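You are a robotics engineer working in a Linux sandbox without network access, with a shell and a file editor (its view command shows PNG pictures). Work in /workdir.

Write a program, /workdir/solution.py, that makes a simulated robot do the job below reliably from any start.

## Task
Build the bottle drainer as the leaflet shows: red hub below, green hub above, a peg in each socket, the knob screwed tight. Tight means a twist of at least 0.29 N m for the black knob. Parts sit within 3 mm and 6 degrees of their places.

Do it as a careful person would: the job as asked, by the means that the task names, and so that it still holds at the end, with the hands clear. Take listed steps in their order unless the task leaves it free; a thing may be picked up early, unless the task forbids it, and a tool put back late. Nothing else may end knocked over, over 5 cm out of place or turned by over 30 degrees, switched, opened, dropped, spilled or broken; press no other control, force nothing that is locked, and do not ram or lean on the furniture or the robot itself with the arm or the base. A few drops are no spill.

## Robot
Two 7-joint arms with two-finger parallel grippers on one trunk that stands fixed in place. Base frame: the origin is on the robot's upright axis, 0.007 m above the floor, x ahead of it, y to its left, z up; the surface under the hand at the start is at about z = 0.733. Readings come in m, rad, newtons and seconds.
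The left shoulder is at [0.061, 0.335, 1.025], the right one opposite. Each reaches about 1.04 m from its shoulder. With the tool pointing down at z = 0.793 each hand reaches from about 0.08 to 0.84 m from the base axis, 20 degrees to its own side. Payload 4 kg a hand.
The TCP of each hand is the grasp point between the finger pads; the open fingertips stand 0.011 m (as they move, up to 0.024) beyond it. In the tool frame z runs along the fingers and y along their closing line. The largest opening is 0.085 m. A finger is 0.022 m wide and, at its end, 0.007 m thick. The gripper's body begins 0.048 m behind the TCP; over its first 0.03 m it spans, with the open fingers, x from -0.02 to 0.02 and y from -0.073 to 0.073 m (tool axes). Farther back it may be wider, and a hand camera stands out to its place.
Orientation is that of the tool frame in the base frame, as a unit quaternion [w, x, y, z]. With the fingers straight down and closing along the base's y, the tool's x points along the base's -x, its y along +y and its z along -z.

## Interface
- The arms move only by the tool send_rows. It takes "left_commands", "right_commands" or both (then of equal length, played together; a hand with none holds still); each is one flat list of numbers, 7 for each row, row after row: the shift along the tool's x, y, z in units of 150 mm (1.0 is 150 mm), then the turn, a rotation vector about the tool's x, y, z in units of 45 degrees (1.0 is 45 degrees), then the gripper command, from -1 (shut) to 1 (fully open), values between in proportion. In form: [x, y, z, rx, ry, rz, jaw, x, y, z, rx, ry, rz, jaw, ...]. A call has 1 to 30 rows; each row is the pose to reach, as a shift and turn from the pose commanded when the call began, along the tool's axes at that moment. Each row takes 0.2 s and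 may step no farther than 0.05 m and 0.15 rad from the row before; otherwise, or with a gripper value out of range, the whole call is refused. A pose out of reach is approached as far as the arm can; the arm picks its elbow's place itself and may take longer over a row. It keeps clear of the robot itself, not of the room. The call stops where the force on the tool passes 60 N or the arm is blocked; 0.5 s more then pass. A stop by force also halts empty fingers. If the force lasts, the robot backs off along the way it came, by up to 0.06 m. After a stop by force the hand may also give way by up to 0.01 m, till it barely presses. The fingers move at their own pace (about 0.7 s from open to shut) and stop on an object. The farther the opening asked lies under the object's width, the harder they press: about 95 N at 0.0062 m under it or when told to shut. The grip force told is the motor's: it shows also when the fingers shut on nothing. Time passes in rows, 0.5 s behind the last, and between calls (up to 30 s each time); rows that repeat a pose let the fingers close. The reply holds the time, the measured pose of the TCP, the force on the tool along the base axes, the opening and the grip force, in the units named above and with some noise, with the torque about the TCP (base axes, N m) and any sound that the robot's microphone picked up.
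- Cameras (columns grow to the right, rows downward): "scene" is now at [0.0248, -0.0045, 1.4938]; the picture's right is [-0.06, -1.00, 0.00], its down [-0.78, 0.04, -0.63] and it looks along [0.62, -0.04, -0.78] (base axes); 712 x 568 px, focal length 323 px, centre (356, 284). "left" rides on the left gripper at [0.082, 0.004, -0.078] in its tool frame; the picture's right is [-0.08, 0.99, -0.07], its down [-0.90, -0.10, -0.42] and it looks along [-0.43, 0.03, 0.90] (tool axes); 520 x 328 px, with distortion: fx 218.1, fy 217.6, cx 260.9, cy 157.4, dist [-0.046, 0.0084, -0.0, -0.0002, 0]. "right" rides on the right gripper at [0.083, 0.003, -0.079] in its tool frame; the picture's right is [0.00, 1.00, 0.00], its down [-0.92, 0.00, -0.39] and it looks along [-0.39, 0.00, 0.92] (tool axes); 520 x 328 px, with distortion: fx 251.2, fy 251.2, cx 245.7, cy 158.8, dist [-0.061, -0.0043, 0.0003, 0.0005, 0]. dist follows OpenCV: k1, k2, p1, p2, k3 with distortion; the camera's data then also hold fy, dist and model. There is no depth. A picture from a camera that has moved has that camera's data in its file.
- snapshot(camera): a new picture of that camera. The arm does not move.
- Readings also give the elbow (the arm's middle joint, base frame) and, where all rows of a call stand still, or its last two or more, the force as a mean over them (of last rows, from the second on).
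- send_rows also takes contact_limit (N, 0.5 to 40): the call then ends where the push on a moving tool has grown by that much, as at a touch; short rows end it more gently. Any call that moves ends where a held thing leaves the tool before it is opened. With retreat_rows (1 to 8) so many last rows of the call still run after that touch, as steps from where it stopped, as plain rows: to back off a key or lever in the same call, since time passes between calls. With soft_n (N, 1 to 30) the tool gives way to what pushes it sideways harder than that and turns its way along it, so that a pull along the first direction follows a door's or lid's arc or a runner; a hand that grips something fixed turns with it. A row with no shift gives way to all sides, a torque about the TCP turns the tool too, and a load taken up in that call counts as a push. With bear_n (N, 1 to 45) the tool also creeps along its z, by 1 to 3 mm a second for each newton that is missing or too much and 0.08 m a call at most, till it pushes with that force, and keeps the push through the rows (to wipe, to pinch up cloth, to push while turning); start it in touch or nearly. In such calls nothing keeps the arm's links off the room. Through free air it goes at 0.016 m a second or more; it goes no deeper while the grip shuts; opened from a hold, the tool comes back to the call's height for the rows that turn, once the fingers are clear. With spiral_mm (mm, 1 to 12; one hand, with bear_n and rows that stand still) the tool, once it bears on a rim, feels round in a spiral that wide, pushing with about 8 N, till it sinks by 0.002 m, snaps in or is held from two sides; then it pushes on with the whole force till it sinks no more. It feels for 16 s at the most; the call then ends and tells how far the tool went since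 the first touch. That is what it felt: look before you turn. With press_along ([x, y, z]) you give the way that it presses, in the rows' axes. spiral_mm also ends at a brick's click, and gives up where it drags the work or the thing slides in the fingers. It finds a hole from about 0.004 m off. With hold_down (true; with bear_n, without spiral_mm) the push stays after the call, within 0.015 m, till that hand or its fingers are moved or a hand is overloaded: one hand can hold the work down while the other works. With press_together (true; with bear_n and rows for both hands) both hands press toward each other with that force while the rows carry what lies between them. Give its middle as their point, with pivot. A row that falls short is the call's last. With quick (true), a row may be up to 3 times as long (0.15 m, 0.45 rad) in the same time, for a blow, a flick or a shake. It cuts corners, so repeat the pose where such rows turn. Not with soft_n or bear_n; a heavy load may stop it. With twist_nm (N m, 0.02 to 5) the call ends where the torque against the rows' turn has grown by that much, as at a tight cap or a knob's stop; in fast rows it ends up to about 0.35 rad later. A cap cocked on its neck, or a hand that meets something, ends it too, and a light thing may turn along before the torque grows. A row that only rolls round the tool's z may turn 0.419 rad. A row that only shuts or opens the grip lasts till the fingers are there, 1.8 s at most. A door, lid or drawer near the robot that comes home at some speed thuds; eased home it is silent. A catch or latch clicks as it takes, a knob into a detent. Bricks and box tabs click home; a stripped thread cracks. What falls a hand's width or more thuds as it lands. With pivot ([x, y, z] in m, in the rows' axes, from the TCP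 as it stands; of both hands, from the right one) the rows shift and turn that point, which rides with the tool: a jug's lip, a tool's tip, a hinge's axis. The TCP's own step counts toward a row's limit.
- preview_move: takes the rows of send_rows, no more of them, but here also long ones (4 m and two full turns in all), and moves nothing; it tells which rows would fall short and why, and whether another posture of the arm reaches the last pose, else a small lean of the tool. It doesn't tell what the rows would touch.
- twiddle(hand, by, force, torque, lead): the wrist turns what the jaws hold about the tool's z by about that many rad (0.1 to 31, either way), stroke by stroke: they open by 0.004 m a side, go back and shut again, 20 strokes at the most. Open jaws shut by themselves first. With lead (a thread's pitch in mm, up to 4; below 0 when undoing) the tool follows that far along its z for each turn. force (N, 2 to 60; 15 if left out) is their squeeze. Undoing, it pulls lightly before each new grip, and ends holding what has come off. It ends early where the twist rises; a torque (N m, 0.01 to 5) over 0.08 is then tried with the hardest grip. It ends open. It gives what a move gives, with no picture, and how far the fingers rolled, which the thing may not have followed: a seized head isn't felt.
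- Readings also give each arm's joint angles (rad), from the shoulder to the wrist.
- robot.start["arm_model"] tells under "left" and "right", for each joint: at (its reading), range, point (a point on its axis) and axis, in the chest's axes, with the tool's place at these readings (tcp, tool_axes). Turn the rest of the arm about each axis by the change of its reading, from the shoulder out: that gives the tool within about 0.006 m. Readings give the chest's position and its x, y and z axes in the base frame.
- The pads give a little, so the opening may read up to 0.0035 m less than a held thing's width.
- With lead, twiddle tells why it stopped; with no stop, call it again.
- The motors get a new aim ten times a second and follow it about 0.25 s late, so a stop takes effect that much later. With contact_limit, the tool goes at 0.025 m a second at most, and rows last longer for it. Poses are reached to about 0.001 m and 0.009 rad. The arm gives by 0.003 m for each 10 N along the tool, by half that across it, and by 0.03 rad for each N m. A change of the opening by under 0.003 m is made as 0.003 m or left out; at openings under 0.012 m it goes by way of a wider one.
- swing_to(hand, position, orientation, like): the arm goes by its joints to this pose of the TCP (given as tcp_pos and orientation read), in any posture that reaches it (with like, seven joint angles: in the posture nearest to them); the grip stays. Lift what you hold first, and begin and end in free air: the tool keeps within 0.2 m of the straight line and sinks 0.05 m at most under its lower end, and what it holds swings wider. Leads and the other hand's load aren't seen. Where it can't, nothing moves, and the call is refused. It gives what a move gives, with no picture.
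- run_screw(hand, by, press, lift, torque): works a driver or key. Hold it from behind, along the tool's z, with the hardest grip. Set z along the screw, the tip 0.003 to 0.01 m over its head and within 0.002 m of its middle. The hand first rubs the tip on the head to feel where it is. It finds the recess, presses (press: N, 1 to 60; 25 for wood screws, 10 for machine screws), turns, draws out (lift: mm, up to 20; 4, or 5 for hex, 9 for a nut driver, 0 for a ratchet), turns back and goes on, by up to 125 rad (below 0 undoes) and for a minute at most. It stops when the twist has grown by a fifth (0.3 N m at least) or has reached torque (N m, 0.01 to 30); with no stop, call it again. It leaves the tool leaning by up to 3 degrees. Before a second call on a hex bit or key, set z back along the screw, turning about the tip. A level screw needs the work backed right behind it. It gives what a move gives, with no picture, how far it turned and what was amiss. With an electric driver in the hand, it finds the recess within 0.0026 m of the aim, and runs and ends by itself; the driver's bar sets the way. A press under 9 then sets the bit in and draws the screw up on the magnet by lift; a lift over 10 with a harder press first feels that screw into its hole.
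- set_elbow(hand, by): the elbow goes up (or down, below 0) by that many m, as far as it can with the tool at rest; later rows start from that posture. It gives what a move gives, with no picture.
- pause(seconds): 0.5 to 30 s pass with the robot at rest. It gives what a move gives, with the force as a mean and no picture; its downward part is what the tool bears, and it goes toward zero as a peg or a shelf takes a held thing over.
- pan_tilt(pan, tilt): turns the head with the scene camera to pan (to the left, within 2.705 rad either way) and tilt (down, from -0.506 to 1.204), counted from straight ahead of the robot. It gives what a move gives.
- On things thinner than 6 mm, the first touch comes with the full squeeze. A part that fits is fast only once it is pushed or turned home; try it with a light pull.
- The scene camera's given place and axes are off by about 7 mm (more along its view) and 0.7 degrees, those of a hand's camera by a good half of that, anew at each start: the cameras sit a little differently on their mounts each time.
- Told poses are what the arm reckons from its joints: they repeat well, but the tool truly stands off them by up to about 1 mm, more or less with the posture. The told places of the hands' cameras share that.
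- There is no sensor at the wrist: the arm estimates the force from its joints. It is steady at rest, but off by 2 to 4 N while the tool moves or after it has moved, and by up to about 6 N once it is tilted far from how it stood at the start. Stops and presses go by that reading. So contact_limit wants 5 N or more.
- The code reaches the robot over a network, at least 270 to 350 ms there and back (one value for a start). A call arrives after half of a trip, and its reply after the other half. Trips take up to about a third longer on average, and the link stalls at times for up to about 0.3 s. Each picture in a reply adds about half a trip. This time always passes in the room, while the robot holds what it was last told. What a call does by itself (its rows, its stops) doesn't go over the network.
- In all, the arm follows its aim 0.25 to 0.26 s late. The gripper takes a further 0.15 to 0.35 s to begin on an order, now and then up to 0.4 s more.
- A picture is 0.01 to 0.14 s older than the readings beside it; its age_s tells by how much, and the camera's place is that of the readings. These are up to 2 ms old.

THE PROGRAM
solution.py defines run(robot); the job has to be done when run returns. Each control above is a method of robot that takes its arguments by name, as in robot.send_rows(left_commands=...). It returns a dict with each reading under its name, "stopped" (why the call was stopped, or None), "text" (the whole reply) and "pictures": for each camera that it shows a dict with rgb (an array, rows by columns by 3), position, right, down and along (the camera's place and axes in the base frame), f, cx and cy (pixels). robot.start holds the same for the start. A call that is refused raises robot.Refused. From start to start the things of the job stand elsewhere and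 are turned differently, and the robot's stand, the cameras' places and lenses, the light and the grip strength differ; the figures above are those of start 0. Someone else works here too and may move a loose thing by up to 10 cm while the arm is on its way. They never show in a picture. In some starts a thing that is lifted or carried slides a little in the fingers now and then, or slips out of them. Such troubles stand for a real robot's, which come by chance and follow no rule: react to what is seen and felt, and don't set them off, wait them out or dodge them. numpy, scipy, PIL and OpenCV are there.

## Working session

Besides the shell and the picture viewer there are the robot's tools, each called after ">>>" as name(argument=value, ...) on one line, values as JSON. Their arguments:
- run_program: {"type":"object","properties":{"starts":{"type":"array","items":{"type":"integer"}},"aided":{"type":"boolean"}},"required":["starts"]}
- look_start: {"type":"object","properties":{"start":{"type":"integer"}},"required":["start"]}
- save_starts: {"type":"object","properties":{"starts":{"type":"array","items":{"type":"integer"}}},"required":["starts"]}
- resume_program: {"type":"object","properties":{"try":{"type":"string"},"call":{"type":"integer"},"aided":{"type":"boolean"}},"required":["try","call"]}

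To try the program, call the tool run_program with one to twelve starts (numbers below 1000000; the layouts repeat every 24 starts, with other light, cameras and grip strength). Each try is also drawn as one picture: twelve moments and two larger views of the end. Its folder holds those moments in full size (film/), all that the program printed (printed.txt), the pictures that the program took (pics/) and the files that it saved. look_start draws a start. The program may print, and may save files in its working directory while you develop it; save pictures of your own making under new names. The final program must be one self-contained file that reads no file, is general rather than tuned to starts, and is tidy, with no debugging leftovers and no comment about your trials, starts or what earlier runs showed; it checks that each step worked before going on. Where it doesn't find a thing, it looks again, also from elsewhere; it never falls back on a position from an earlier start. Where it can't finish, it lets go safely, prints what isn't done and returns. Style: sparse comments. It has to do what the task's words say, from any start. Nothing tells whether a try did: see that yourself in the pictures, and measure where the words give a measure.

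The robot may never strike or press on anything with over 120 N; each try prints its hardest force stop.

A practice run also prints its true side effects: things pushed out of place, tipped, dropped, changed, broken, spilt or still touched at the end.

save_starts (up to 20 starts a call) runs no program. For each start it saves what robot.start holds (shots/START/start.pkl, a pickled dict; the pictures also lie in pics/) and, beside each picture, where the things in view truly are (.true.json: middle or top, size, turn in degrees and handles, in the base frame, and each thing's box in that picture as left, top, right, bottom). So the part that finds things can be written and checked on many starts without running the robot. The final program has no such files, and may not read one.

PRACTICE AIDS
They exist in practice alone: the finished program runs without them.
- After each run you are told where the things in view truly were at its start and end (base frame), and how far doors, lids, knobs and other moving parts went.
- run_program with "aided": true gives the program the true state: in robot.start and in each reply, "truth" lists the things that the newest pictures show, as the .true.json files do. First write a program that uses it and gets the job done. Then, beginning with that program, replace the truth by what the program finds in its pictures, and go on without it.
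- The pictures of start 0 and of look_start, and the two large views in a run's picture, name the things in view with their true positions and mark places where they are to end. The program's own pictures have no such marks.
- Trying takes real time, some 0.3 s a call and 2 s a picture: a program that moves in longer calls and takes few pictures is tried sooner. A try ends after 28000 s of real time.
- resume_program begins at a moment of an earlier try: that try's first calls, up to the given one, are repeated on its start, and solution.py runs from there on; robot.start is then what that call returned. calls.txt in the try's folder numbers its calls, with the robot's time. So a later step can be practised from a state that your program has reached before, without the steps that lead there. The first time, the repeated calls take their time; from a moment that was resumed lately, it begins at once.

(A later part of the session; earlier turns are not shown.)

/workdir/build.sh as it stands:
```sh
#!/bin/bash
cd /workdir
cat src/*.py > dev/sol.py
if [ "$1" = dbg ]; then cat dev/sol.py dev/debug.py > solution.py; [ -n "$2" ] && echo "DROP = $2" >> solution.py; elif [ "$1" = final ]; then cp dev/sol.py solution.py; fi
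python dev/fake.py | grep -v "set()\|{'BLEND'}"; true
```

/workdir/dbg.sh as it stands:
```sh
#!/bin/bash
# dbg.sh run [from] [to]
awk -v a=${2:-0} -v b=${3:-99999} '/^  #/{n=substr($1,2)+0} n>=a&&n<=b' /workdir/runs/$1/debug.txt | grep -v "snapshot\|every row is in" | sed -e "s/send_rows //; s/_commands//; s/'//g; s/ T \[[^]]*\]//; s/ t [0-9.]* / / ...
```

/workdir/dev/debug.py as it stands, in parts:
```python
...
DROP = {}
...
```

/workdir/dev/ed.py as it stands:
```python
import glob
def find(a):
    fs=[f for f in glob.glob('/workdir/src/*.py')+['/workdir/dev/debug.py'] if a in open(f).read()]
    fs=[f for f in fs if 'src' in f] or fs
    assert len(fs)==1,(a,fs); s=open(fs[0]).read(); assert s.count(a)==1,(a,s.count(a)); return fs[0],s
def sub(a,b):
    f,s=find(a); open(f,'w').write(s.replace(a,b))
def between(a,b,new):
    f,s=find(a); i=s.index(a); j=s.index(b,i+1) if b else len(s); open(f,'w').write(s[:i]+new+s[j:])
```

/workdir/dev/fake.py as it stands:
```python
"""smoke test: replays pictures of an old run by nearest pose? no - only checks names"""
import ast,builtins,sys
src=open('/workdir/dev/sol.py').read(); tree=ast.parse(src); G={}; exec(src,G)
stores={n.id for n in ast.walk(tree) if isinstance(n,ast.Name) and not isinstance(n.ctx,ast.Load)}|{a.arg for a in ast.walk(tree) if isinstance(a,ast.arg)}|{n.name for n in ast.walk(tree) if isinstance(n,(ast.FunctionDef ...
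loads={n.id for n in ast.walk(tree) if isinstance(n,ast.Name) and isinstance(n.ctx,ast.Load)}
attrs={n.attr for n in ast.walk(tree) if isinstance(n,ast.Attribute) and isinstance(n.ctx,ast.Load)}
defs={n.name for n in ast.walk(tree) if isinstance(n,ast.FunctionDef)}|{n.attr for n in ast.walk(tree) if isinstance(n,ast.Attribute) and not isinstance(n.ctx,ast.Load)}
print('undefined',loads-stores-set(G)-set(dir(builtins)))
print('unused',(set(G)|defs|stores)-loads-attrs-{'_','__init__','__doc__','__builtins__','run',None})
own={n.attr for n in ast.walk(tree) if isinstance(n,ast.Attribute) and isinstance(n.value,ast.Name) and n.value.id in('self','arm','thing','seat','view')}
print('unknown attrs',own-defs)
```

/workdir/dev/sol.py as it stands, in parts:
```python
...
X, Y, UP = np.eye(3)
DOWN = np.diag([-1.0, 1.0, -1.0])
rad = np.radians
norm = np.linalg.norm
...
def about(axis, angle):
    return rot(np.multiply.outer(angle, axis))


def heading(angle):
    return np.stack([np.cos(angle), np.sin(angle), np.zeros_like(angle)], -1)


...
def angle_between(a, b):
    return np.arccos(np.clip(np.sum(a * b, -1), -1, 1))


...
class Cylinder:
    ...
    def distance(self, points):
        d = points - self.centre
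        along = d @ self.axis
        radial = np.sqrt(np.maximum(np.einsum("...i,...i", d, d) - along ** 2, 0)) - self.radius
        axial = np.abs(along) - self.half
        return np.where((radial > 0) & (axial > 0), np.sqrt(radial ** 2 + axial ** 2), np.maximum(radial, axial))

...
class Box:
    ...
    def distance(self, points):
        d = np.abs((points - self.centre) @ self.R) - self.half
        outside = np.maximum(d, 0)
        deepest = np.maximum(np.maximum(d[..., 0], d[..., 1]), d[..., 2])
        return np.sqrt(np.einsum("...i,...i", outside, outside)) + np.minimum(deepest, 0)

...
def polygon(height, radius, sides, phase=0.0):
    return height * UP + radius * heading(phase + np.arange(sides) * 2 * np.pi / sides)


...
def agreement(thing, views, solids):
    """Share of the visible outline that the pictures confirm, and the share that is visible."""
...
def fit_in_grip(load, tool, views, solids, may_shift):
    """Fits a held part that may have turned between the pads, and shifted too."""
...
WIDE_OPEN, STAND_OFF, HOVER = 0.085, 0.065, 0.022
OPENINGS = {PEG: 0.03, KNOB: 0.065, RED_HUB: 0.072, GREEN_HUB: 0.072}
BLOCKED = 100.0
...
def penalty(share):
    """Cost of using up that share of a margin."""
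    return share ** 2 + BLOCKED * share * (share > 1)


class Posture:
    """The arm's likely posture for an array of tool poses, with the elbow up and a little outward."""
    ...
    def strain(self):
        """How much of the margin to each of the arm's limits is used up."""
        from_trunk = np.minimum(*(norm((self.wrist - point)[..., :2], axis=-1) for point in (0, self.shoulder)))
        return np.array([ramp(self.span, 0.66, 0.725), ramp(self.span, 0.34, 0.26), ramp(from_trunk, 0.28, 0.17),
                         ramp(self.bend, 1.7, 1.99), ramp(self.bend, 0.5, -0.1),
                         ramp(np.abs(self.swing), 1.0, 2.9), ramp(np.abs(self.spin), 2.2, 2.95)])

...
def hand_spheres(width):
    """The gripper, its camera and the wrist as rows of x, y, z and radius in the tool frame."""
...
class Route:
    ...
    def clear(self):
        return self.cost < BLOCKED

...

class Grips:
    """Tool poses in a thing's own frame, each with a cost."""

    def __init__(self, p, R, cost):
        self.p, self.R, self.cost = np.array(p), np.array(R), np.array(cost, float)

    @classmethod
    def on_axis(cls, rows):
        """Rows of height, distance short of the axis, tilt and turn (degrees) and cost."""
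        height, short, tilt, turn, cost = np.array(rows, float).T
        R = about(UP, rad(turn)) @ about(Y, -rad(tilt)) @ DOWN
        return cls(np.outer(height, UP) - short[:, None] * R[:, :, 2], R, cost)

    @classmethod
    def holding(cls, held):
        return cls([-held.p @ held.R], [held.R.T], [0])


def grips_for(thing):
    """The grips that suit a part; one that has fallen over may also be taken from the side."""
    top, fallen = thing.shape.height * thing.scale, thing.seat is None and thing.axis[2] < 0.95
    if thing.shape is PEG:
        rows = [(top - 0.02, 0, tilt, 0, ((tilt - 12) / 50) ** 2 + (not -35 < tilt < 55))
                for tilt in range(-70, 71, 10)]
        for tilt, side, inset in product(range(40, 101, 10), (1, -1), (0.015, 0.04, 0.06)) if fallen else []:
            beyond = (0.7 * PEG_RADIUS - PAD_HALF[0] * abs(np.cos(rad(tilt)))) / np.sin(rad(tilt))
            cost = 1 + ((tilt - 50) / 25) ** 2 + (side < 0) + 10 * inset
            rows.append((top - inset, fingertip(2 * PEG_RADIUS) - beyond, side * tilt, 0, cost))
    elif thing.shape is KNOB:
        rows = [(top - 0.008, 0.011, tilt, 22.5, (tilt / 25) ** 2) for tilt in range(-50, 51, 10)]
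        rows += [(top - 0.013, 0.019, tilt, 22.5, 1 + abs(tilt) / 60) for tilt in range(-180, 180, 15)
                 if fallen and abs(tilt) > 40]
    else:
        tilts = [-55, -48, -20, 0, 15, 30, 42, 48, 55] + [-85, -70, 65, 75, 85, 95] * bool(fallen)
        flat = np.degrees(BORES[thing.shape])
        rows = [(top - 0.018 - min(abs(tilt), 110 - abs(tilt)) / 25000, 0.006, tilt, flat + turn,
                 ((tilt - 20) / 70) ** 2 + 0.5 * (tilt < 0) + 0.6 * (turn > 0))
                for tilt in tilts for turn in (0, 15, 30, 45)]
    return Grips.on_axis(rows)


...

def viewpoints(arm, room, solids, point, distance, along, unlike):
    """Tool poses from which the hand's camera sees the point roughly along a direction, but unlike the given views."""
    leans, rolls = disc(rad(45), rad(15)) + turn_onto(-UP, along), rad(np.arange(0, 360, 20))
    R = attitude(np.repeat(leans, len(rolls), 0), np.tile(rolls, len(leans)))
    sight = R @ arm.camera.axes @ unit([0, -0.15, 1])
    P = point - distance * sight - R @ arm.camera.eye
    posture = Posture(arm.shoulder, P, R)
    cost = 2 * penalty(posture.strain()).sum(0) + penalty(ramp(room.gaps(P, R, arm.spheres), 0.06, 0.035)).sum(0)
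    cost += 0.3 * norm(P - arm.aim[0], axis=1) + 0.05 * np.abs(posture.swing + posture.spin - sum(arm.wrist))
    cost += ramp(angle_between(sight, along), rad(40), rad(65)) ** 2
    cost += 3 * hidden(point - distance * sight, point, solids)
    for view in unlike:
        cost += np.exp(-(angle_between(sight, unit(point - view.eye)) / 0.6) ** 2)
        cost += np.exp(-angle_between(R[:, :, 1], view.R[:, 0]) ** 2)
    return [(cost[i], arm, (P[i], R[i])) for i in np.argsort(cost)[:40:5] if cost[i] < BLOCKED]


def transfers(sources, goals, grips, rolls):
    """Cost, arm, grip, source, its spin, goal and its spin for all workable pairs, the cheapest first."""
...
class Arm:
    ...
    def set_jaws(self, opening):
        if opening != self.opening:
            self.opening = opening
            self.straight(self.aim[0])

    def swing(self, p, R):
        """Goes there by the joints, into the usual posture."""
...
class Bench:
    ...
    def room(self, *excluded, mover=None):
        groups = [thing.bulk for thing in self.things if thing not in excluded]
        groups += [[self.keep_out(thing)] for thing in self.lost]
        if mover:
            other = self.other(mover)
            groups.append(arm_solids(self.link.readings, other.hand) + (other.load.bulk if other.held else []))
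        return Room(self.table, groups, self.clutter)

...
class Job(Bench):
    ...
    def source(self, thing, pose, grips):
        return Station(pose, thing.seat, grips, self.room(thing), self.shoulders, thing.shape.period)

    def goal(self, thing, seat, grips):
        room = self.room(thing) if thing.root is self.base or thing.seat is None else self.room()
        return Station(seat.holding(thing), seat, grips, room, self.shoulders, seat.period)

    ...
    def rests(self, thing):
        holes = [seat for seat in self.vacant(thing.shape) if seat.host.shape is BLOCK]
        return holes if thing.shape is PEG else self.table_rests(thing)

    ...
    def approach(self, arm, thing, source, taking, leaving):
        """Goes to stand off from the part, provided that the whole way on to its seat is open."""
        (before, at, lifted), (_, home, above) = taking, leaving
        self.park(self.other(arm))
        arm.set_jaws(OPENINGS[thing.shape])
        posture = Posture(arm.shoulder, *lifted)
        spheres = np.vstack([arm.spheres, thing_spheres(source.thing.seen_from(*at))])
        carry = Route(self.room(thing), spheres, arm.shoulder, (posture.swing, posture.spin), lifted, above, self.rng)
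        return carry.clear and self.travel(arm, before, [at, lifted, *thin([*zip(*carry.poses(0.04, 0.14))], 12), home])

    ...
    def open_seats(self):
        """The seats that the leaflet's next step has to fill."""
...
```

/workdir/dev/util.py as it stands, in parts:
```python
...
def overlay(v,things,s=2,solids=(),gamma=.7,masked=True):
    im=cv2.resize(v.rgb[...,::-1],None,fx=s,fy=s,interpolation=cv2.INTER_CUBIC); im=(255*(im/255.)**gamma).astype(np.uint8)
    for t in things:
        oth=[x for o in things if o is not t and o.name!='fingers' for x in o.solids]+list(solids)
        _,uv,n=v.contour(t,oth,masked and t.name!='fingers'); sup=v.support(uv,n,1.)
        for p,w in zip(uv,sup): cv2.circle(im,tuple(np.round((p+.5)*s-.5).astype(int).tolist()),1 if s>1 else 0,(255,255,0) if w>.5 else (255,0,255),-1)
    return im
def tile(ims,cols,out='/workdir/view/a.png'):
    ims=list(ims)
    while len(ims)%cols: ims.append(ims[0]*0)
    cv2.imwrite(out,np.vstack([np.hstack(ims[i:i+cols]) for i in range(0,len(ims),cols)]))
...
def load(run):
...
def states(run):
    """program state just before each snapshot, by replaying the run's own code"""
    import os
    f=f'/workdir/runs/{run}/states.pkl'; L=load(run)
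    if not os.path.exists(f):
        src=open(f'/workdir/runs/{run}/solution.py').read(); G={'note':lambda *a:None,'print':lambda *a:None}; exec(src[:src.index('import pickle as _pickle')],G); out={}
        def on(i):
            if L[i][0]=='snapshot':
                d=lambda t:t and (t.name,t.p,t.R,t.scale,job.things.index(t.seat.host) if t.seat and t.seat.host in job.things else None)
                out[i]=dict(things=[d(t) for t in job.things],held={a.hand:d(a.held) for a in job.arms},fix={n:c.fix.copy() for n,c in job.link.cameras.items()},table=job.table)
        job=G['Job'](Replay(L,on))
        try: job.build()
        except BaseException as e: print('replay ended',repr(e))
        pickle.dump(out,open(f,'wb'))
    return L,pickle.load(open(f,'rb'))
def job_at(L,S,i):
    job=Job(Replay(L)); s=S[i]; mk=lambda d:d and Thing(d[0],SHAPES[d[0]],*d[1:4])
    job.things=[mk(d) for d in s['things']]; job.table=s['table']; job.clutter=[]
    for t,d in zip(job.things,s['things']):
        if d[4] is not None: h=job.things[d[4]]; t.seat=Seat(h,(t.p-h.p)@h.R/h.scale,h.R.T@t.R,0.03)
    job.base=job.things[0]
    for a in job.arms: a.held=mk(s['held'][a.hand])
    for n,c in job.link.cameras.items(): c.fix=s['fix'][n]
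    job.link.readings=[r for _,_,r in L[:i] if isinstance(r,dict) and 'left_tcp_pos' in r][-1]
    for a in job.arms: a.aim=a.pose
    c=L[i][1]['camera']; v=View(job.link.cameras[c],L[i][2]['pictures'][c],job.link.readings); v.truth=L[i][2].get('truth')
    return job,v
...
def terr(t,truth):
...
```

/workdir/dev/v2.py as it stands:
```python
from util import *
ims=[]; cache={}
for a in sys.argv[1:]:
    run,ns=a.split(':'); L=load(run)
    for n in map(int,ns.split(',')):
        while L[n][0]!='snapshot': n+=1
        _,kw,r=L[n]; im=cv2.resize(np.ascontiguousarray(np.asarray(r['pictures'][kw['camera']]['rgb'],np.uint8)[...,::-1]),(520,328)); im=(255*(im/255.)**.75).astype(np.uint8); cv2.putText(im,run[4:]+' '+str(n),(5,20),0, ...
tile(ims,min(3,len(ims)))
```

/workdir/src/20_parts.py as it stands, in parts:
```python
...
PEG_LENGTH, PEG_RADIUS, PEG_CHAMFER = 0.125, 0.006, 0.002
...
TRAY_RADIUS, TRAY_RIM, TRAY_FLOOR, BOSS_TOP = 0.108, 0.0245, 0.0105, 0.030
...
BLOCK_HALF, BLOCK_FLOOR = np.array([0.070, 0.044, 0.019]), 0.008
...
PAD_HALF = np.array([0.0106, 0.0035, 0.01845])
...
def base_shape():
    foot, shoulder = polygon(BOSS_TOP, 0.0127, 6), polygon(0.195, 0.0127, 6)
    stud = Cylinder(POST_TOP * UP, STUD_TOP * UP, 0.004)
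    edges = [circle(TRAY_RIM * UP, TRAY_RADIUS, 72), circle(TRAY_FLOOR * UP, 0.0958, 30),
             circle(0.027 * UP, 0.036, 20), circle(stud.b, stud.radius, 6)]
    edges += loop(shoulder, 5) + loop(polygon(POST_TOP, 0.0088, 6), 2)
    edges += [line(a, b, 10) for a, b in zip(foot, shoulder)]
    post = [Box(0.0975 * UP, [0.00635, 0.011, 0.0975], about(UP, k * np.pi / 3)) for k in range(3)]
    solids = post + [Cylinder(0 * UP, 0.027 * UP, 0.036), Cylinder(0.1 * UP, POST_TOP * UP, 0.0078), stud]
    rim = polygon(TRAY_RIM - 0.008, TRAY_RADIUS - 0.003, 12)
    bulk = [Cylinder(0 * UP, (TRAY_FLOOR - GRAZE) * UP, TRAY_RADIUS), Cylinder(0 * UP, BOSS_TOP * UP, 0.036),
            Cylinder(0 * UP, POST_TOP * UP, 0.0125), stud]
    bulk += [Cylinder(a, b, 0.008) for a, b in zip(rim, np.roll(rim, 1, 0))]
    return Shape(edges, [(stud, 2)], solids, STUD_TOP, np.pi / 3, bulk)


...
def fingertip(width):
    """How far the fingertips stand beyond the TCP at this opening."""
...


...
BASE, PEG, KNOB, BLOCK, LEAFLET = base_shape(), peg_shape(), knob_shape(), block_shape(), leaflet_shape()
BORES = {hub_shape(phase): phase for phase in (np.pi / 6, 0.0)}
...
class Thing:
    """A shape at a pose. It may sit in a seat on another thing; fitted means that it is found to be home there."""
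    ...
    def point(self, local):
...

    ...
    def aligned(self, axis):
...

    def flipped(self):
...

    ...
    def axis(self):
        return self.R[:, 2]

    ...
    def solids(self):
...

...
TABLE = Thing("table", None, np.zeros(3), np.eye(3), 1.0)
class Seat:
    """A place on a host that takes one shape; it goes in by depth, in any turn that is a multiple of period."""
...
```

View /workdir/view/a.png

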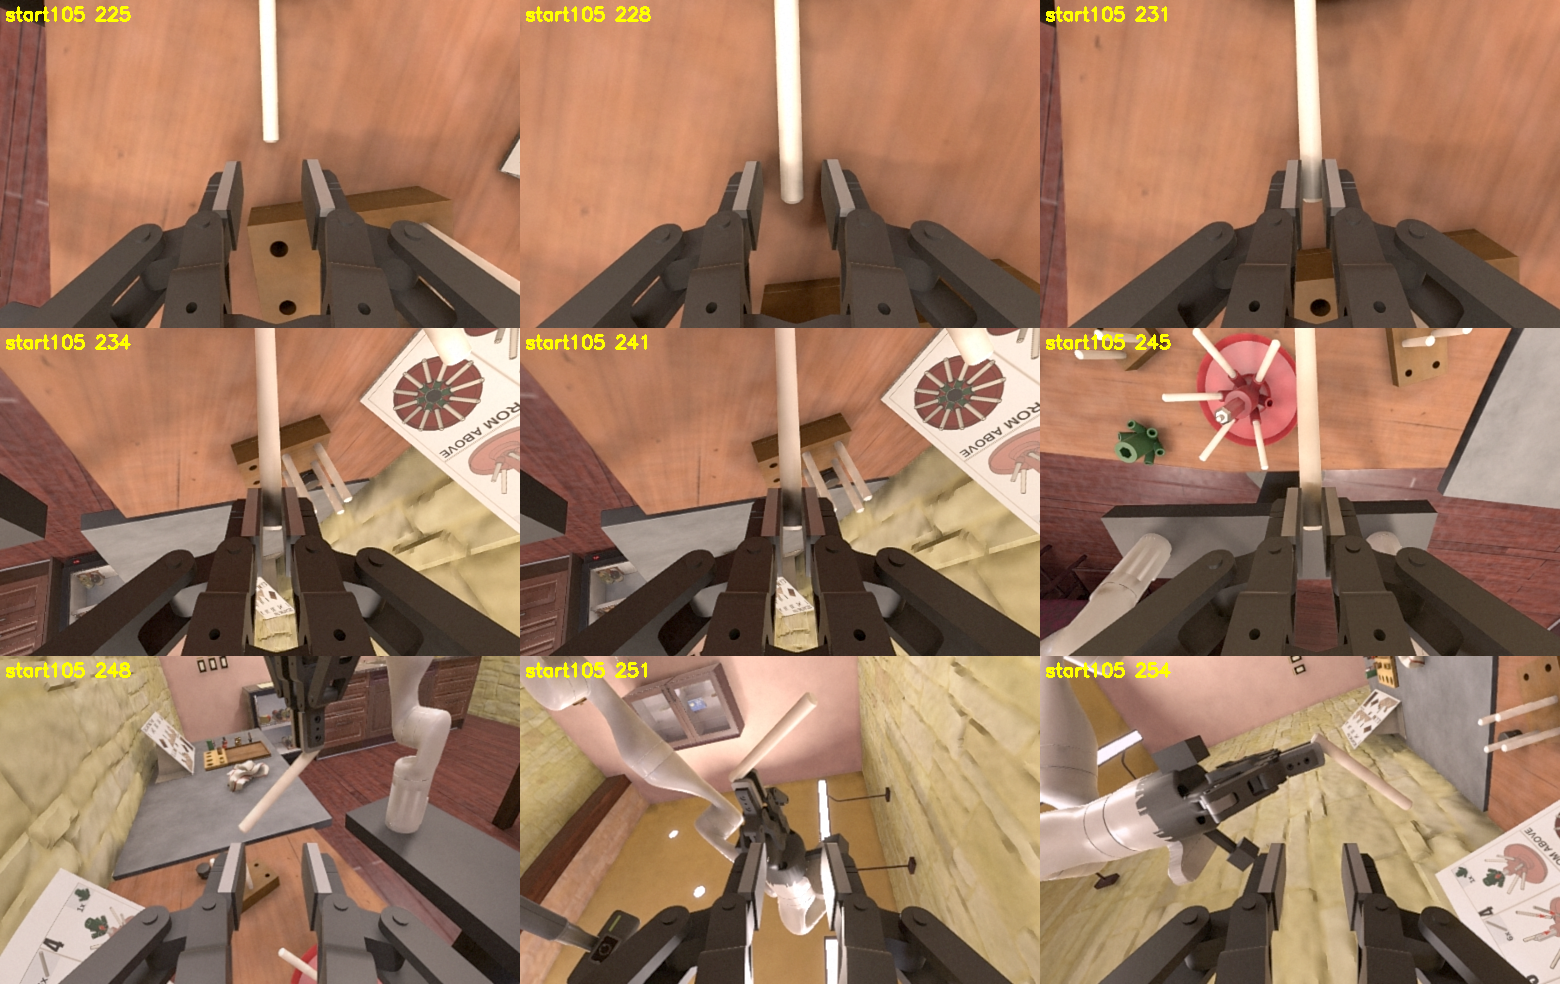

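```bash
cd /workdir && ./build.sh && cd dev && python - <<'E'
s=open('util.py').read()
s=s.replace("t.seat=Seat(h,(t.p-h.p)@h.R/h.scale,h.R.T@t.R,0.03)","t.seat=min((q for q in h.seats if q.takes is t.shape),key=lambda q:norm(h.point(q.p)-t.p))")
open('util.py','w').write(s)
E
cat > t1.py <<'E'
from util import *
L,S=states('017_start105')
job,v0=job_at(L,S,245); arm=job.arms[1]; print(arm.hand, arm.held.p, arm.held.axis)
views=[v0]; load=arm.load; solids=job.solids(arm.held)
ims=[]
for i in (248,251,254):
    j,v=job_at(L,S,i); views.append(v)
    f=fit_in_grip(load,arm.pose,views,solids,True)
    print(i,terr(f,v.truth),[agreement(f,[w],solids) for w in views])
    x=min([t for t in v.truth if t['name']=='white peg'],key=lambda t:norm(t['centre']-load.middle)); print(x)
    ims.append(overlay(v,[f,load],1))
tile(ims,3)
E
python t1.py
```

```text
replay ended End(154, 'snapshot')Traceback (most recent call last):
  File "/workdir/dev/t1.py", line 3, in <module>
    job,v0=job_at(L,S,245); arm=job.arms[1]; print(arm.hand, arm.held.p, arm.held.axis)
           ~~~~~~^^^^^^^^^
  File "/workdir/dev/util.py", line 68, in job_at
    job=Job(Replay(L)); s=S[i]; mk=lambda d:d and Thing(d[0],SHAPES[d[0]],*d[1:4])
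                          ~^^^
KeyError: 245
```

```bash
cd /workdir/dev && python - <<'E'
s=open('util.py').read()
s=s.replace("exec(src[:src.index('import pickle as _pickle')],G); out={}","exec(src,G); G['_SPY']=type('S',(),{'truth':None}); out={}")
open('util.py','w').write(s)
E
rm ../runs/017_start105/states.pkl; time python t1.py
```

```text
right [0.1004 0.0002 0.0616] [-0.9402 -0.0007 -0.3407]
248 (array([14.6394, -1.5893, 41.3215]), np.float64(-29.713383524451288), 0) [(np.float32(0.5844637), 0.44642857142857145), (np.float32(0.6534805), 0.6764705882352942)]
{'name': 'white peg', 'centre': [0.505, -0.139, 1.109], 'size': [0.012, 0.012, 0.121], 'yaw': -143.0, 'tilt': 125, 'foot_top_z': [1.068, 1.15]}
251 (array([0.5719, 0.5706, 0.5362]), np.float64(-70.42293458414778), 0) [(np.float32(0.87886006), 0.6129032258064516), (np.float32(0.75797004), 0.6451612903225806), (np.float32(0.7576614), 0.8)]
{'name': 'white peg', 'centre': [0.505, -0.139, 1.109], 'size': [0.012, 0.012, 0.121], 'yaw': -143.0, 'tilt': 125, 'foot_top_z': [1.068, 1.15]}
254 (array([0.5163, 0.5663, 0.4588]), np.float64(-70.36798853667824), 0) [(np.float32(0.87886006), 0.6129032258064516), (np.float32(0.7447155), 0.6451612903225806), (np.float32(0.75822294), 0.8), (np.float32(0.7956986), 0.6515151515151515)]
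{'name': 'white peg', 'centre': [0.505, -0.139, 1.109], 'size': [0.012, 0.012, 0.121], 'yaw': -143.0, 'tilt': 125, 'foot_top_z': [1.068, 1.15]}
real	0m35.458s
user	0m41.983s
sys	0m0.136s
```

```bash
cd /workdir/dev; python v2.py 017_start106:289,297,300,303,306,311,323,326,329 2>&1 | tail -2
```

```text
(no output)
```

View /workdir/view/a.png

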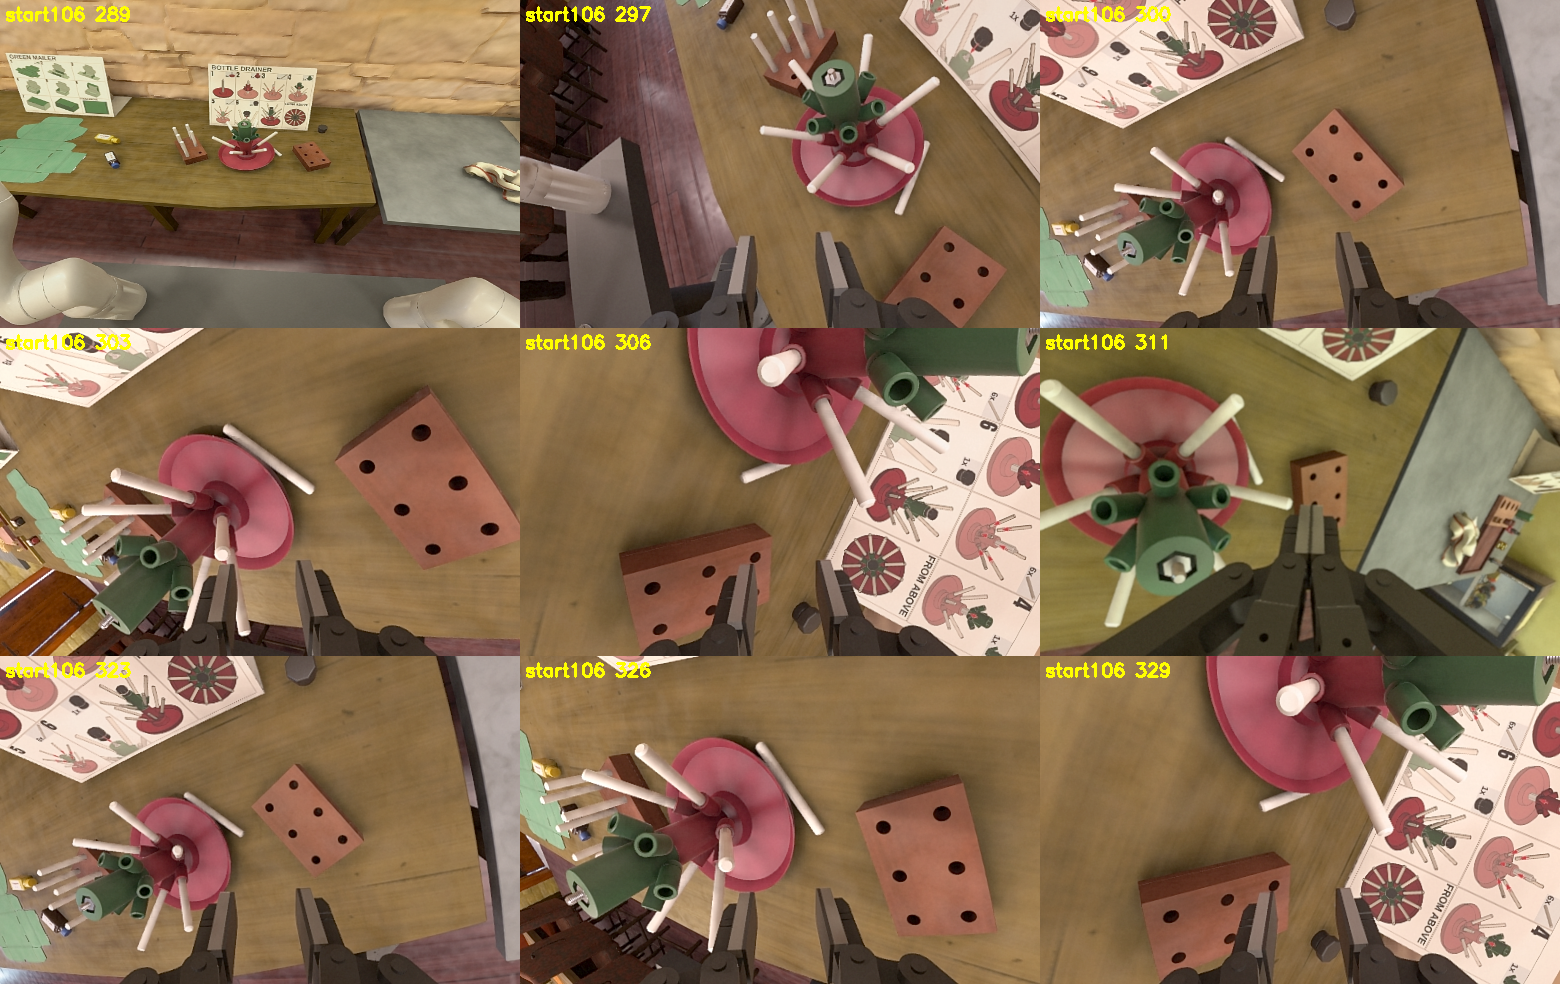

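```bash
cd /workdir/runs; for r in *; do n=$(wc -l < $r/calls.txt); s=$(grep -c "left the tool" $r/debug.txt 2>/dev/null); d=$(grep -c "^DROP" $r/debug.txt 2>/dev/null); echo -n "$r:$n:$s:$d  "; done; echo
```

```text
003_start0:44::  004_start0:43::  006_start0:119::  007_start0:142::  008_start0:202::  009_start1:34::  009_start6:36::  010_start1:34:0:0  010_start14:35:0:0  010_start19:58:0:0  010_start23:34:0:0  010_start6:36:0:0  010_start9:34:0:0  011_start17:80:0:0  012_start17:323:0:0  013_start96:411:0:0  013_start97:68:0:0  013_start98:248:0:0  013_start99:230:0:0  014_start100:281:1:0  014_start101:479:0:0  014_start102:89:0:0  014_start103:31:0:0  014_start104:422:0:0  014_start97:243:0:0  014_start98:474:0:0  014_start99:355:0:0  015_start103:618:0:0  015_start97:304:0:0  016_start100:530:1:0  016_start102:482:0:0  016_start115:701:0:0  016_start97:513:0:0  017_start105:258:0:2  017_start106:733:0:3  017_start107:192:0:1  
```

```bash
cd /workdir; for r in 014_start100 016_start100; do n=$(grep "left the tool" runs/$r/debug.txt | sed 's/^ *#\([0-9]*\).*/\1/'); W=260 ./dbg.sh $r $((n-7)) $((n+1)); grep -c "^GRASP" runs/$r/debug.txt; tail -5 runs/$r/printed.txt | cut -c1-400; echo; done
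```

```text
  #274 {right: 1} p [0.6235,-0.2076,0.9092] F [0.6,0.4,-0.8] w 0.0296 0.1 
  #275 {right: 6,contact_limit: 8} p [0.6139,-0.2138,0.8544] F [0.3,1.1,-0.1] w 0.0296 0.0 
TRACK block True ag 0.78 vis 1.97 d [ 0.1 -0.   0.4] r [ 0.  -0.   0.1] | peg err [ 0.5  0.4 -1.1] tilt 0.0/0
  #277 {right: 1} p [0.614,-0.2137,0.8547] F [0.3,1.0,-0.1] w 0.012 56.7 
  #278 {right: 5} p [0.6146,-0.2138,0.9067] F [-0.6,1.7,-0.6] w 0.012 57.1 
HOLD phi 10 ag 0.70 vis 0.67 d [ 0.2 -0.2 -0.5] r [ 0.1  0.2 -0. ] | peg err [ 0.5  0.5 -0.7] tilt 0.2/0
  #281 {right: 8} p [0.5452,-0.1552,1.0184] F [-0.8,-1.2,-0.3] w 0.0 46.0 [stopped in row 4 (right hand): the held thing left the tool; the commanded pose is now the measured one]
SNAG the peg has slipped from the fingers
Traceback (most recent call last):
  File "solution.py",line 1657,in run
    _run(_SPY)
    ~~~~^^^^^^
  File "solution.py",line 1616,in run
    Job(robot).build()
    ~~~~~~~~~~~~~~~~^^
  File "solution.py",line 1596,in build
    sockets.remove(self.attempt([t for t in self.things if t.shape is PEG and t.root is not base],sockets))
                   ~~~~~~~~~~~~^^^^^^^^^^^^^^^^^^^^^^^^^^^^^^^^^^^^^^^^^^^^^^^^^^^^^^^^^^^^^^^^^^^^^^^^^^^^
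  File "solution.py",line 1580,in attempt
    return self.install(things,seats)
           ~~~~~~~~~~~~^^^^^^^^^^^^^^^
  File "solution.py",line 1518,in install
    self.insert(arm,seat)
    ~~~~~~~~~~~^^^^^^^^^^^
  File "solution.py",line 1676,in g
    b = before(*a,**k); r = f(*a,**k); after(r,b,*a,**k); return r
                             ~^^^^^^^^^
  File "solution.py",line 1472,in insert
    self.bring(arm,seat)
    ~~~~~~~~~~^^^^^^^^^^^
  File "solution.py",line 1441,in bring
    self.check_grip(arm)
    ~~~~~~~~~~~~~~~^^^^^
  File "solution.py",line 1417,in check_grip
    raise Snag(f"the {arm.held.name} has slipped from the fingers")
<run_path>.Snag: the peg has slipped from the fingers

12
<run_path>.Snag: the peg has slipped from the fingers
calls 282 real 412 cpu 34

  #196 {right: 1} p [0.4037,-0.1936,0.8668] F [0.1,2.0,1.4] w 0.0724 0.0 
  #197 {right: 6,contact_limit: 8} p [0.4169,-0.1979,0.814] F [-0.9,0.5,1.2] w 0.0724 0.1 
TRACK green hub True ag 0.79 vis 1.93 d [-0.   0.1  0.3] r [ 0.  -0.  -0.1] | green hub err [-0.1  0.5 -1.4] tilt 0.0/0 dyaw -0.6
  #199 {right: 1} p [0.4172,-0.1977,0.8144] F [-1.2,0.3,1.3] w 0.042 55.2 
  #200 {right: 4} p [0.4173,-0.1984,0.8515] F [-0.8,1.3,-3.2] w 0.042 55.7 
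HOLD  phi 15 ag 0.79 vis 0.71 d [-0.3  0.1 -0.8] r [-0.1 -0.6 -0.1] | green hub err [-0.3  0.1  0.6] tilt 0.6/0 dyaw -0.5
  #203 {right: 9} p [0.4815,-0.0948,1.0301] F [-1.2,-0.6,-0.9] w 0.0189 2.0 [heard: thud,stopped in row 6 (right hand): the held thing left the tool; the commanded pose is now the measured one]
  #204 pause {seconds: 1.0} p [0.4814,-0.0949,1.0299] F [-1.3,-1.4,-1.2] w 0.0 42.7 
SNAG the green hub has slipped from the fingers
SNAG the green hub isnt where it should be
16
The drainer is built and the knob is tight.
SNAG the green hub has slipped from the fingers | SNAG the green hub isn't where it should be
calls 531 real 1111 cpu 78
```

```bash
cd /workdir && sed -n 1,151p src/10_geometry.py
```

```text
"""Builds the bottle drainer: red hub, six pegs, green hub, six pegs, knob."""
from contextlib import suppress
from functools import cached_property
from itertools import combinations_with_replacement, product
from operator import itemgetter

import cv2
import numpy as np
from scipy.spatial.transform import Rotation

HANDS = ("left", "right")
X, Y, UP = np.eye(3)
DOWN = np.diag([-1.0, 1.0, -1.0])
rad = np.radians
norm = np.linalg.norm
first = itemgetter(0)


# ---------------------------------------------------------------- geometry

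def unit(v):
    v = np.asarray(v, float)
    return v / np.maximum(norm(v, axis=-1, keepdims=True), 1e-12)


def rot(vector):
    return Rotation.from_rotvec(vector).as_matrix()


def rotvec(matrix):
    return Rotation.from_matrix(matrix).as_rotvec()


def about(axis, angle):
    return rot(np.multiply.outer(angle, axis))


def heading(angle):
    return np.stack([np.cos(angle), np.sin(angle), np.zeros_like(angle)], -1)


def wrap(angle, period=2 * np.pi):
    return (angle + period / 2) % period - period / 2


def angle_between(a, b):
    return np.arccos(np.clip(np.sum(a * b, -1), -1, 1))


def turn_onto(a, b):
    """Rotation vector of the shortest turn from direction a to direction b."""
    return unit(np.cross(a, b)) * angle_between(a, b)[..., None]


def slab(origin, direction, half):
    direction = np.where(np.abs(direction) < 1e-12, 1e-12, direction)
    a, b = (-half - origin) / direction, (half - origin) / direction
    return np.minimum(a, b), np.maximum(a, b)


class Cylinder:
    def __init__(self, a, b, radius):
        self.a, self.b, self.radius = np.asarray(a, float), np.asarray(b, float), radius
        self.centre = (self.a + self.b) / 2
        self.half = norm(self.b - self.a) / 2
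        self.axis = (self.b - self.centre) / self.half
        self.bound = np.hypot(self.half, radius)

    def placed(self, p, R, scale=1.0):
        return Cylinder(p + R @ self.a * scale, p + R @ self.b * scale, self.radius * scale)

    def distance(self, points):
        d = points - self.centre
        along = d @ self.axis
        radial = np.sqrt(np.maximum(np.einsum("...i,...i", d, d) - along ** 2, 0)) - self.radius
        axial = np.abs(along) - self.half
        return np.where((radial > 0) & (axial > 0), np.sqrt(radial ** 2 + axial ** 2), np.maximum(radial, axial))

    def hides(self, points, eye, skin):
        o, d = points - self.centre, eye - points
        oz, dz = o @ self.axis, d @ self.axis
        a = np.einsum("ij,ij->i", d, d) - dz ** 2 + 1e-12
        b = np.einsum("ij,ij->i", o, d) - oz * dz
        disc = b * b - a * (np.einsum("ij,ij->i", o, o) - oz ** 2 - (self.radius - skin) ** 2)
        root = np.sqrt(np.maximum(disc, 0))
        enter, leave = slab(oz, dz, self.half - skin)
        enter, leave = np.maximum(enter, (-b - root) / a), np.minimum(leave, (-b + root) / a)
        return np.minimum(leave, 1) > np.maximum(enter, 0)

    def outline(self, eye, count):
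        """Points and tangents of the two silhouette lines."""
        d = eye - self.centre
        d = d - self.axis * (d @ self.axis)
        c = min(self.radius / max(norm(d), 1e-9), 1.0)
        d = unit(d) * self.radius
        side = np.cross(self.axis, d) * np.sqrt(1 - c * c)
        points, tangents = line(self.a + c * d, self.b + c * d, count)
        return np.vstack([points + side, points - side]), np.vstack([tangents, tangents])


class Box:
    def __init__(self, centre, half, R=np.eye(3)):
        self.centre, self.half, self.R = np.asarray(centre, float), np.asarray(half, float), R
        self.bound = norm(half)

    def placed(self, p, R, scale=1.0):
        return Box(p + R @ self.centre * scale, self.half * scale, R @ self.R)

    def distance(self, points):
        d = np.abs((points - self.centre) @ self.R) - self.half
        outside = np.maximum(d, 0)
        deepest = np.maximum(np.maximum(d[..., 0], d[..., 1]), d[..., 2])
        return np.sqrt(np.einsum("...i,...i", outside, outside)) + np.minimum(deepest, 0)

    def hides(self, points, eye, skin):
        enter, leave = slab((points - self.centre) @ self.R, (eye - points) @ self.R, self.half - skin)
        return np.minimum(leave.min(1), 1) > np.maximum(enter.max(1), 0)


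def hidden(points, eye, solids, skin=0.0004):
    mask = np.zeros(len(points), bool)
    if len(points) == 0:
        return mask
    middle = points.mean(0)
    spread = norm(points - middle, axis=1).max()
    sight = eye - middle
    for solid in solids:
        offset = solid.centre - middle
        if norm(offset - sight * min(max(offset @ sight / (sight @ sight), 0), 1)) < spread + solid.bound:
            mask |= solid.hides(points, eye, skin)
    return mask


def line(a, b, count):
    steps = np.arange(1, count + 1) / (count + 1)
    return a + np.outer(steps, b - a), np.tile(unit(b - a), (count, 1))


def circle(centre, radius, count, axis=UP):
    spokes = heading(np.arange(count) * 2 * np.pi / count) @ rot(turn_onto(UP, axis)).T
    return centre + radius * spokes, np.cross(axis, spokes)


def loop(corners, count):
    return [line(a, b, count) for a, b in zip(corners, np.roll(corners, -1, 0))]


def polygon(height, radius, sides, phase=0.0):
    return height * UP + radius * heading(phase + np.arange(sides) * 2 * np.pi / sides)
```

```bash
cd /workdir/dev && cat > t2.py <<'E'
from util import *
import multiprocessing as mp
def feasible(job,peg,seats):
    grips=grips_for(peg); src=[job.source(peg,peg,grips),job.source(peg,peg.flipped(),grips)]
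    rolls={a:0 for a in job.arms}
    if not any((c<BLOCKED).any() for s in src for c in s.cost.values()): return 0
    goals=[job.goal(peg,s,grips) for s in seats]
    if transfers(src,goals,grips,rolls): return 3
    return 2 if transfers(src,[job.goal(peg,s,grips) for s in job.rests(peg)],grips,rolls) else 1
def pose(job,kind,rng):
    b=job.base; s=b.scale; r=PEG_RADIUS*s; a=rng.uniform(0,6.28); h=heading(np.array(a)); t=np.cross(UP,h)
    if kind=='rim': m=b.p+h*(0.111*s)+t*rng.uniform(-.03,.03)+r*UP; ax=t
    if kind=='tray': m=b.p+h*rng.uniform(.042,.068)*s+(TRAY_FLOOR*s+r)*UP; ax=t
    if kind=='free': m=b.p+h*rng.uniform(.13,.25)+r*UP; ax=heading(np.array(rng.uniform(0,6.28)))
    if kind=='block':
        k=rng.choice([x for x in job.things if x.shape is BLOCK]); i=rng.integers(2); l=np.zeros(3); l[i]=rng.choice([-1,1])*(BLOCK_HALF[i]+PEG_RADIUS); l[1-i]=rng.uniform(-1,1)*BLOCK_HALF[1-i]; l[2]=PEG_RADIUS; m=k.point(l); ax=k.R[:,1-i]
    p=Thing('peg',PEG,m-ax*PEG_LENGTH*s/2,about(UP,np.arctan2(ax[1],ax[0])),s).aligned(ax)
    pts=np.linspace(p.p,p.top,12)
    if min(x.distance(pts).min() for t in job.things for x in t.bulk)<0.001: return pose(job,kind,rng)
    return p
def one(a):
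    run,i,kind,seed=a; L,S=CACHE[run]; job,v=job_at(L,S,i); rng=np.random.default_rng(seed)
    for arm in job.arms: arm.held=None
    for t in job.things: t.fitted=t.root is job.base and t is not job.base
    peg=pose(job,kind,rng); job.things.append(peg)
    return kind,sum(t.fitted for t in job.things),feasible(job,peg,job.open_seats())
CACHE={r:states(r) for r in('016_start97','016_start102','016_start115')}
def cases(kinds,n):
    rng=np.random.default_rng(0); A=[]
    for run,(L,S) in CACHE.items():
        I=[i for i,s in S.items() if any(h and h[0]=='peg' for h in s['held'].values())]
        A+=[(run,rng.choice(I),k,rng.integers(1e6)) for k in kinds for _ in range(n)]
    return A
if __name__=='__main__':
    R=mp.Pool(6).map(one,cases(('rim','tray','free','block'),16))
    for k in('rim','tray','free','block'): print(k,np.bincount([r[2] for r in R if r[0]==k],minlength=4))
E
nproc; time OMP_NUM_THREADS=1 python t2.py
```

```text
2
rim [42  0  0  6]
tray [48  0  0  0]
free [ 2  1  0 45]
block [17  0  0 31]
real	4m40.601s
user	5m14.962s
sys	0m1.580s
```

```bash
cd /workdir/dev && cat > e1.py <<'E'
from ed import *
sub('''    rim = polygon(TRAY_RIM - 0.008, TRAY_RADIUS - 0.003, 12)
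''','''    solids += [Box(R @ [0.1015, 0, 0.012], [0.001, 0.0275, 0.0115], R) for R in about(UP, rad(np.arange(0, 360, 30)))]
    rim = polygon(TRAY_RIM - 0.008, TRAY_RADIUS - 0.005, 12)
''')
between('class Grips:','def viewpoints','''class Grips:
    """Tool poses in a thing's own frame, each with a cost, and how wide the jaws stand on the way there."""

    def __init__(self, p, R, cost, opening):
        self.p, self.R, self.cost, self.opening = np.array(p), np.array(R), np.array(cost, float), opening

    @classmethod
    def on_axis(cls, rows, opening):
        """Rows of height, distance short of the axis, tilt and turn (degrees) and cost."""
        height, short, tilt, turn, cost = np.array(rows, float).T
        R = about(UP, rad(turn)) @ about(Y, -rad(tilt)) @ DOWN
        return cls(np.outer(height, UP) - short[:, None] * R[:, :, 2], R, cost, opening)

    @classmethod
    def holding(cls, held):
        return cls([-held.p @ held.R], [held.R.T], [0], OPENINGS[held.shape])

    @classmethod
    def on_lying_peg(cls, peg, depth, opening):
        """From the side, with the pads' lowest corner that far past the peg's axis."""
        rows = []
        for tilt, inset in product([*range(20, 101, 10), -50, -70, -90], (0.025, 0.045, 0.065)):
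            sin, cos = abs(np.sin(rad(tilt))), np.cos(rad(tilt))
            height = PEG_LENGTH * peg.scale - inset + (depth - PAD_HALF[0]) * cos / sin
            short = fingertip(2 * PEG_RADIUS) - (depth - PAD_HALF[0] * abs(cos)) / sin
            rows.append((height, short, tilt, 0, ((abs(tilt) - 45) / 25) ** 2 + (tilt < 0) + 10 * inset))
        return cls.on_axis(rows, opening)


def grips_for(thing):
    """The grips that suit a part; one that has fallen over may also be taken from the side."""
    top, fallen = thing.shape.height * thing.scale, thing.seat is None and thing.axis[2] < 0.95
    if thing.shape is PEG and fallen:
        return Grips.on_lying_peg(thing, 0.7 * PEG_RADIUS, 0.02)
    if thing.shape is PEG:
        rows = [(top - 0.02, 0, tilt, 0, ((tilt - 12) / 50) ** 2 + (not -35 < tilt < 55))
                for tilt in range(-70, 71, 10)]
    elif thing.shape is KNOB:
        rows = [(top - 0.008, 0.011, tilt, 22.5, (tilt / 25) ** 2) for tilt in range(-50, 51, 10)]
        rows += [(top - 0.013, 0.019, tilt, 22.5, 1 + abs(tilt) / 60) for tilt in range(-180, 180, 15)
                 if fallen and abs(tilt) > 40]
    else:
        tilts = [-55, -48, -20, 0, 15, 30, 42, 48, 55] + [-85, -70, 65, 75, 85, 95] * bool(fallen)
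        flat = np.degrees(BORES[thing.shape])
        rows = [(top - 0.018 - min(abs(tilt), 110 - abs(tilt)) / 25000, 0.006, tilt, flat + turn,
                 ((tilt - 20) / 70) ** 2 + 0.5 * (tilt < 0) + 0.6 * (turn > 0))
                for tilt in tilts for turn in (0, 15, 30, 45)]
    return Grips.on_axis(rows, OPENINGS[thing.shape])


class Station:
    """All ways to grip a part where it is, or is to be, in the seat given or loose; travel takes it clear."""

    def __init__(self, thing, seat, grips, room, shoulders, period, travel=(HOVER + 0.015) * UP):
        self.thing, self.seat, self.opening = thing, seat, grips.opening
        self.travel = (HOVER + seat.depth) * seat.way_out if seat else travel
        spins = thing.R @ about(UP, np.arange(0, 6.28, period or rad(15)))
        self.P = thing.p + np.einsum("kij,gj->gki", spins, grips.p)
        self.R = spins @ grips.R[:, None]
        back, out = -STAND_OFF * self.R[..., 2], self.travel
        stops = np.array([self.P + d for d in (back, 0, out, back / 2, back / 4, out / 3, 2 * out / 3)])
        to_screw = thing.shape is KNOB and seat is not None and seat.host is not TABLE
        awkward = to_screw & (angle_between(self.R[..., 2], -UP) > rad(33))
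        self.cost, self.spin = {}, {}
        for arm, shoulder in shoulders.items():
            posture = Posture(shoulder, stops[:3], self.R)
            torn = (np.ptp(posture.spin, axis=0) > 2) | (np.ptp(posture.swing, axis=0) > 2)
            self.cost[arm] = penalty(posture.strain().max(1)).sum(0) + BLOCKED * (torn | awkward)
            self.spin[arm] = posture.spin[1] + posture.swing[1]
        useful = np.min(list(self.cost.values()), 0) < BLOCKED
        if useful.any():
            crowding = 2 * room.crowding(stops[:, useful], self.R[useful], hand_spheres(self.opening))
            for cost in self.cost.values():
                cost[useful] += crowding

    def poses(self, grip, spin):
        """Tool poses: stood off, gripping, and with the thing lifted clear."""
        p, R = self.P[grip, spin], self.R[grip, spin]
        return (p - STAND_OFF * R[:, 2], R), (p, R), (p + self.travel, R)


''')
sub('''        arm.set_jaws(OPENINGS[thing.shape])
        posture''','''        arm.set_jaws(source.opening)
        posture''')
E
python e1.py; ../build.sh
cat > t3.py <<'E'
from t2 import *
def ok(job,peg,grips,room,tr=None):
    return any((c<BLOCKED).any() for q in (peg,peg.flipped()) for t in (tr(q) if tr else [.037*UP]) for c in Station(q,None,grips,room,job.shoulders,None,t).cost.values())
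def one(a):
    run,i,kind,seed=a; L,S=CACHE[run]; job,v=job_at(L,S,i); rng=np.random.default_rng(seed)
    for arm in job.arms: arm.held=None
    F=[t for t in job.things if t.root is job.base and t.shape is PEG]
    peg=pose(job,kind,rng); g=grips_for(peg); F.sort(key=lambda t:norm(t.top-peg.middle))
    if kind=='tray':
        low=lambda q:[.012*UP]
        return kind,len(F),ok(job,peg,g,job.room()),ok(job,peg,g,job.room(),low),ok(job,peg,g,job.room(*F[:1])),ok(job,peg,g,job.room(*F[:2])),ok(job,peg,g,job.room(*F[:4])),ok(job,peg,g,job.room(*F))
    return kind,len(F),ok(job,peg,g,job.room()),ok(job,peg,Grips.on_lying_peg(peg,-PEG_RADIUS,0.),job.room(),lambda q:[.04*q.axis,-.04*q.axis])
if __name__=='__main__':
    R=mp.Pool(2).map(one,cases(('rim','tray','block'),10))
    for k in('rim','tray','block'): print(k,np.mean([r[1:] for r in R if r[0]==k],0),np.mean([any(r[2:]) for r in R if r[0]==k]))
E
time OMP_NUM_THREADS=1 python t3.py
```

```text
rim [6.8    0.0333 0.8667] 0.8666666666666667
tray [4.7333 0.0333 0.5    0.0333 0.0333 0.1333 0.1333] 0.5666666666666667
block [5.4333 0.3    0.7667] 0.7666666666666667
real	0m23.132s
user	0m37.538s
sys	0m1.777s
```

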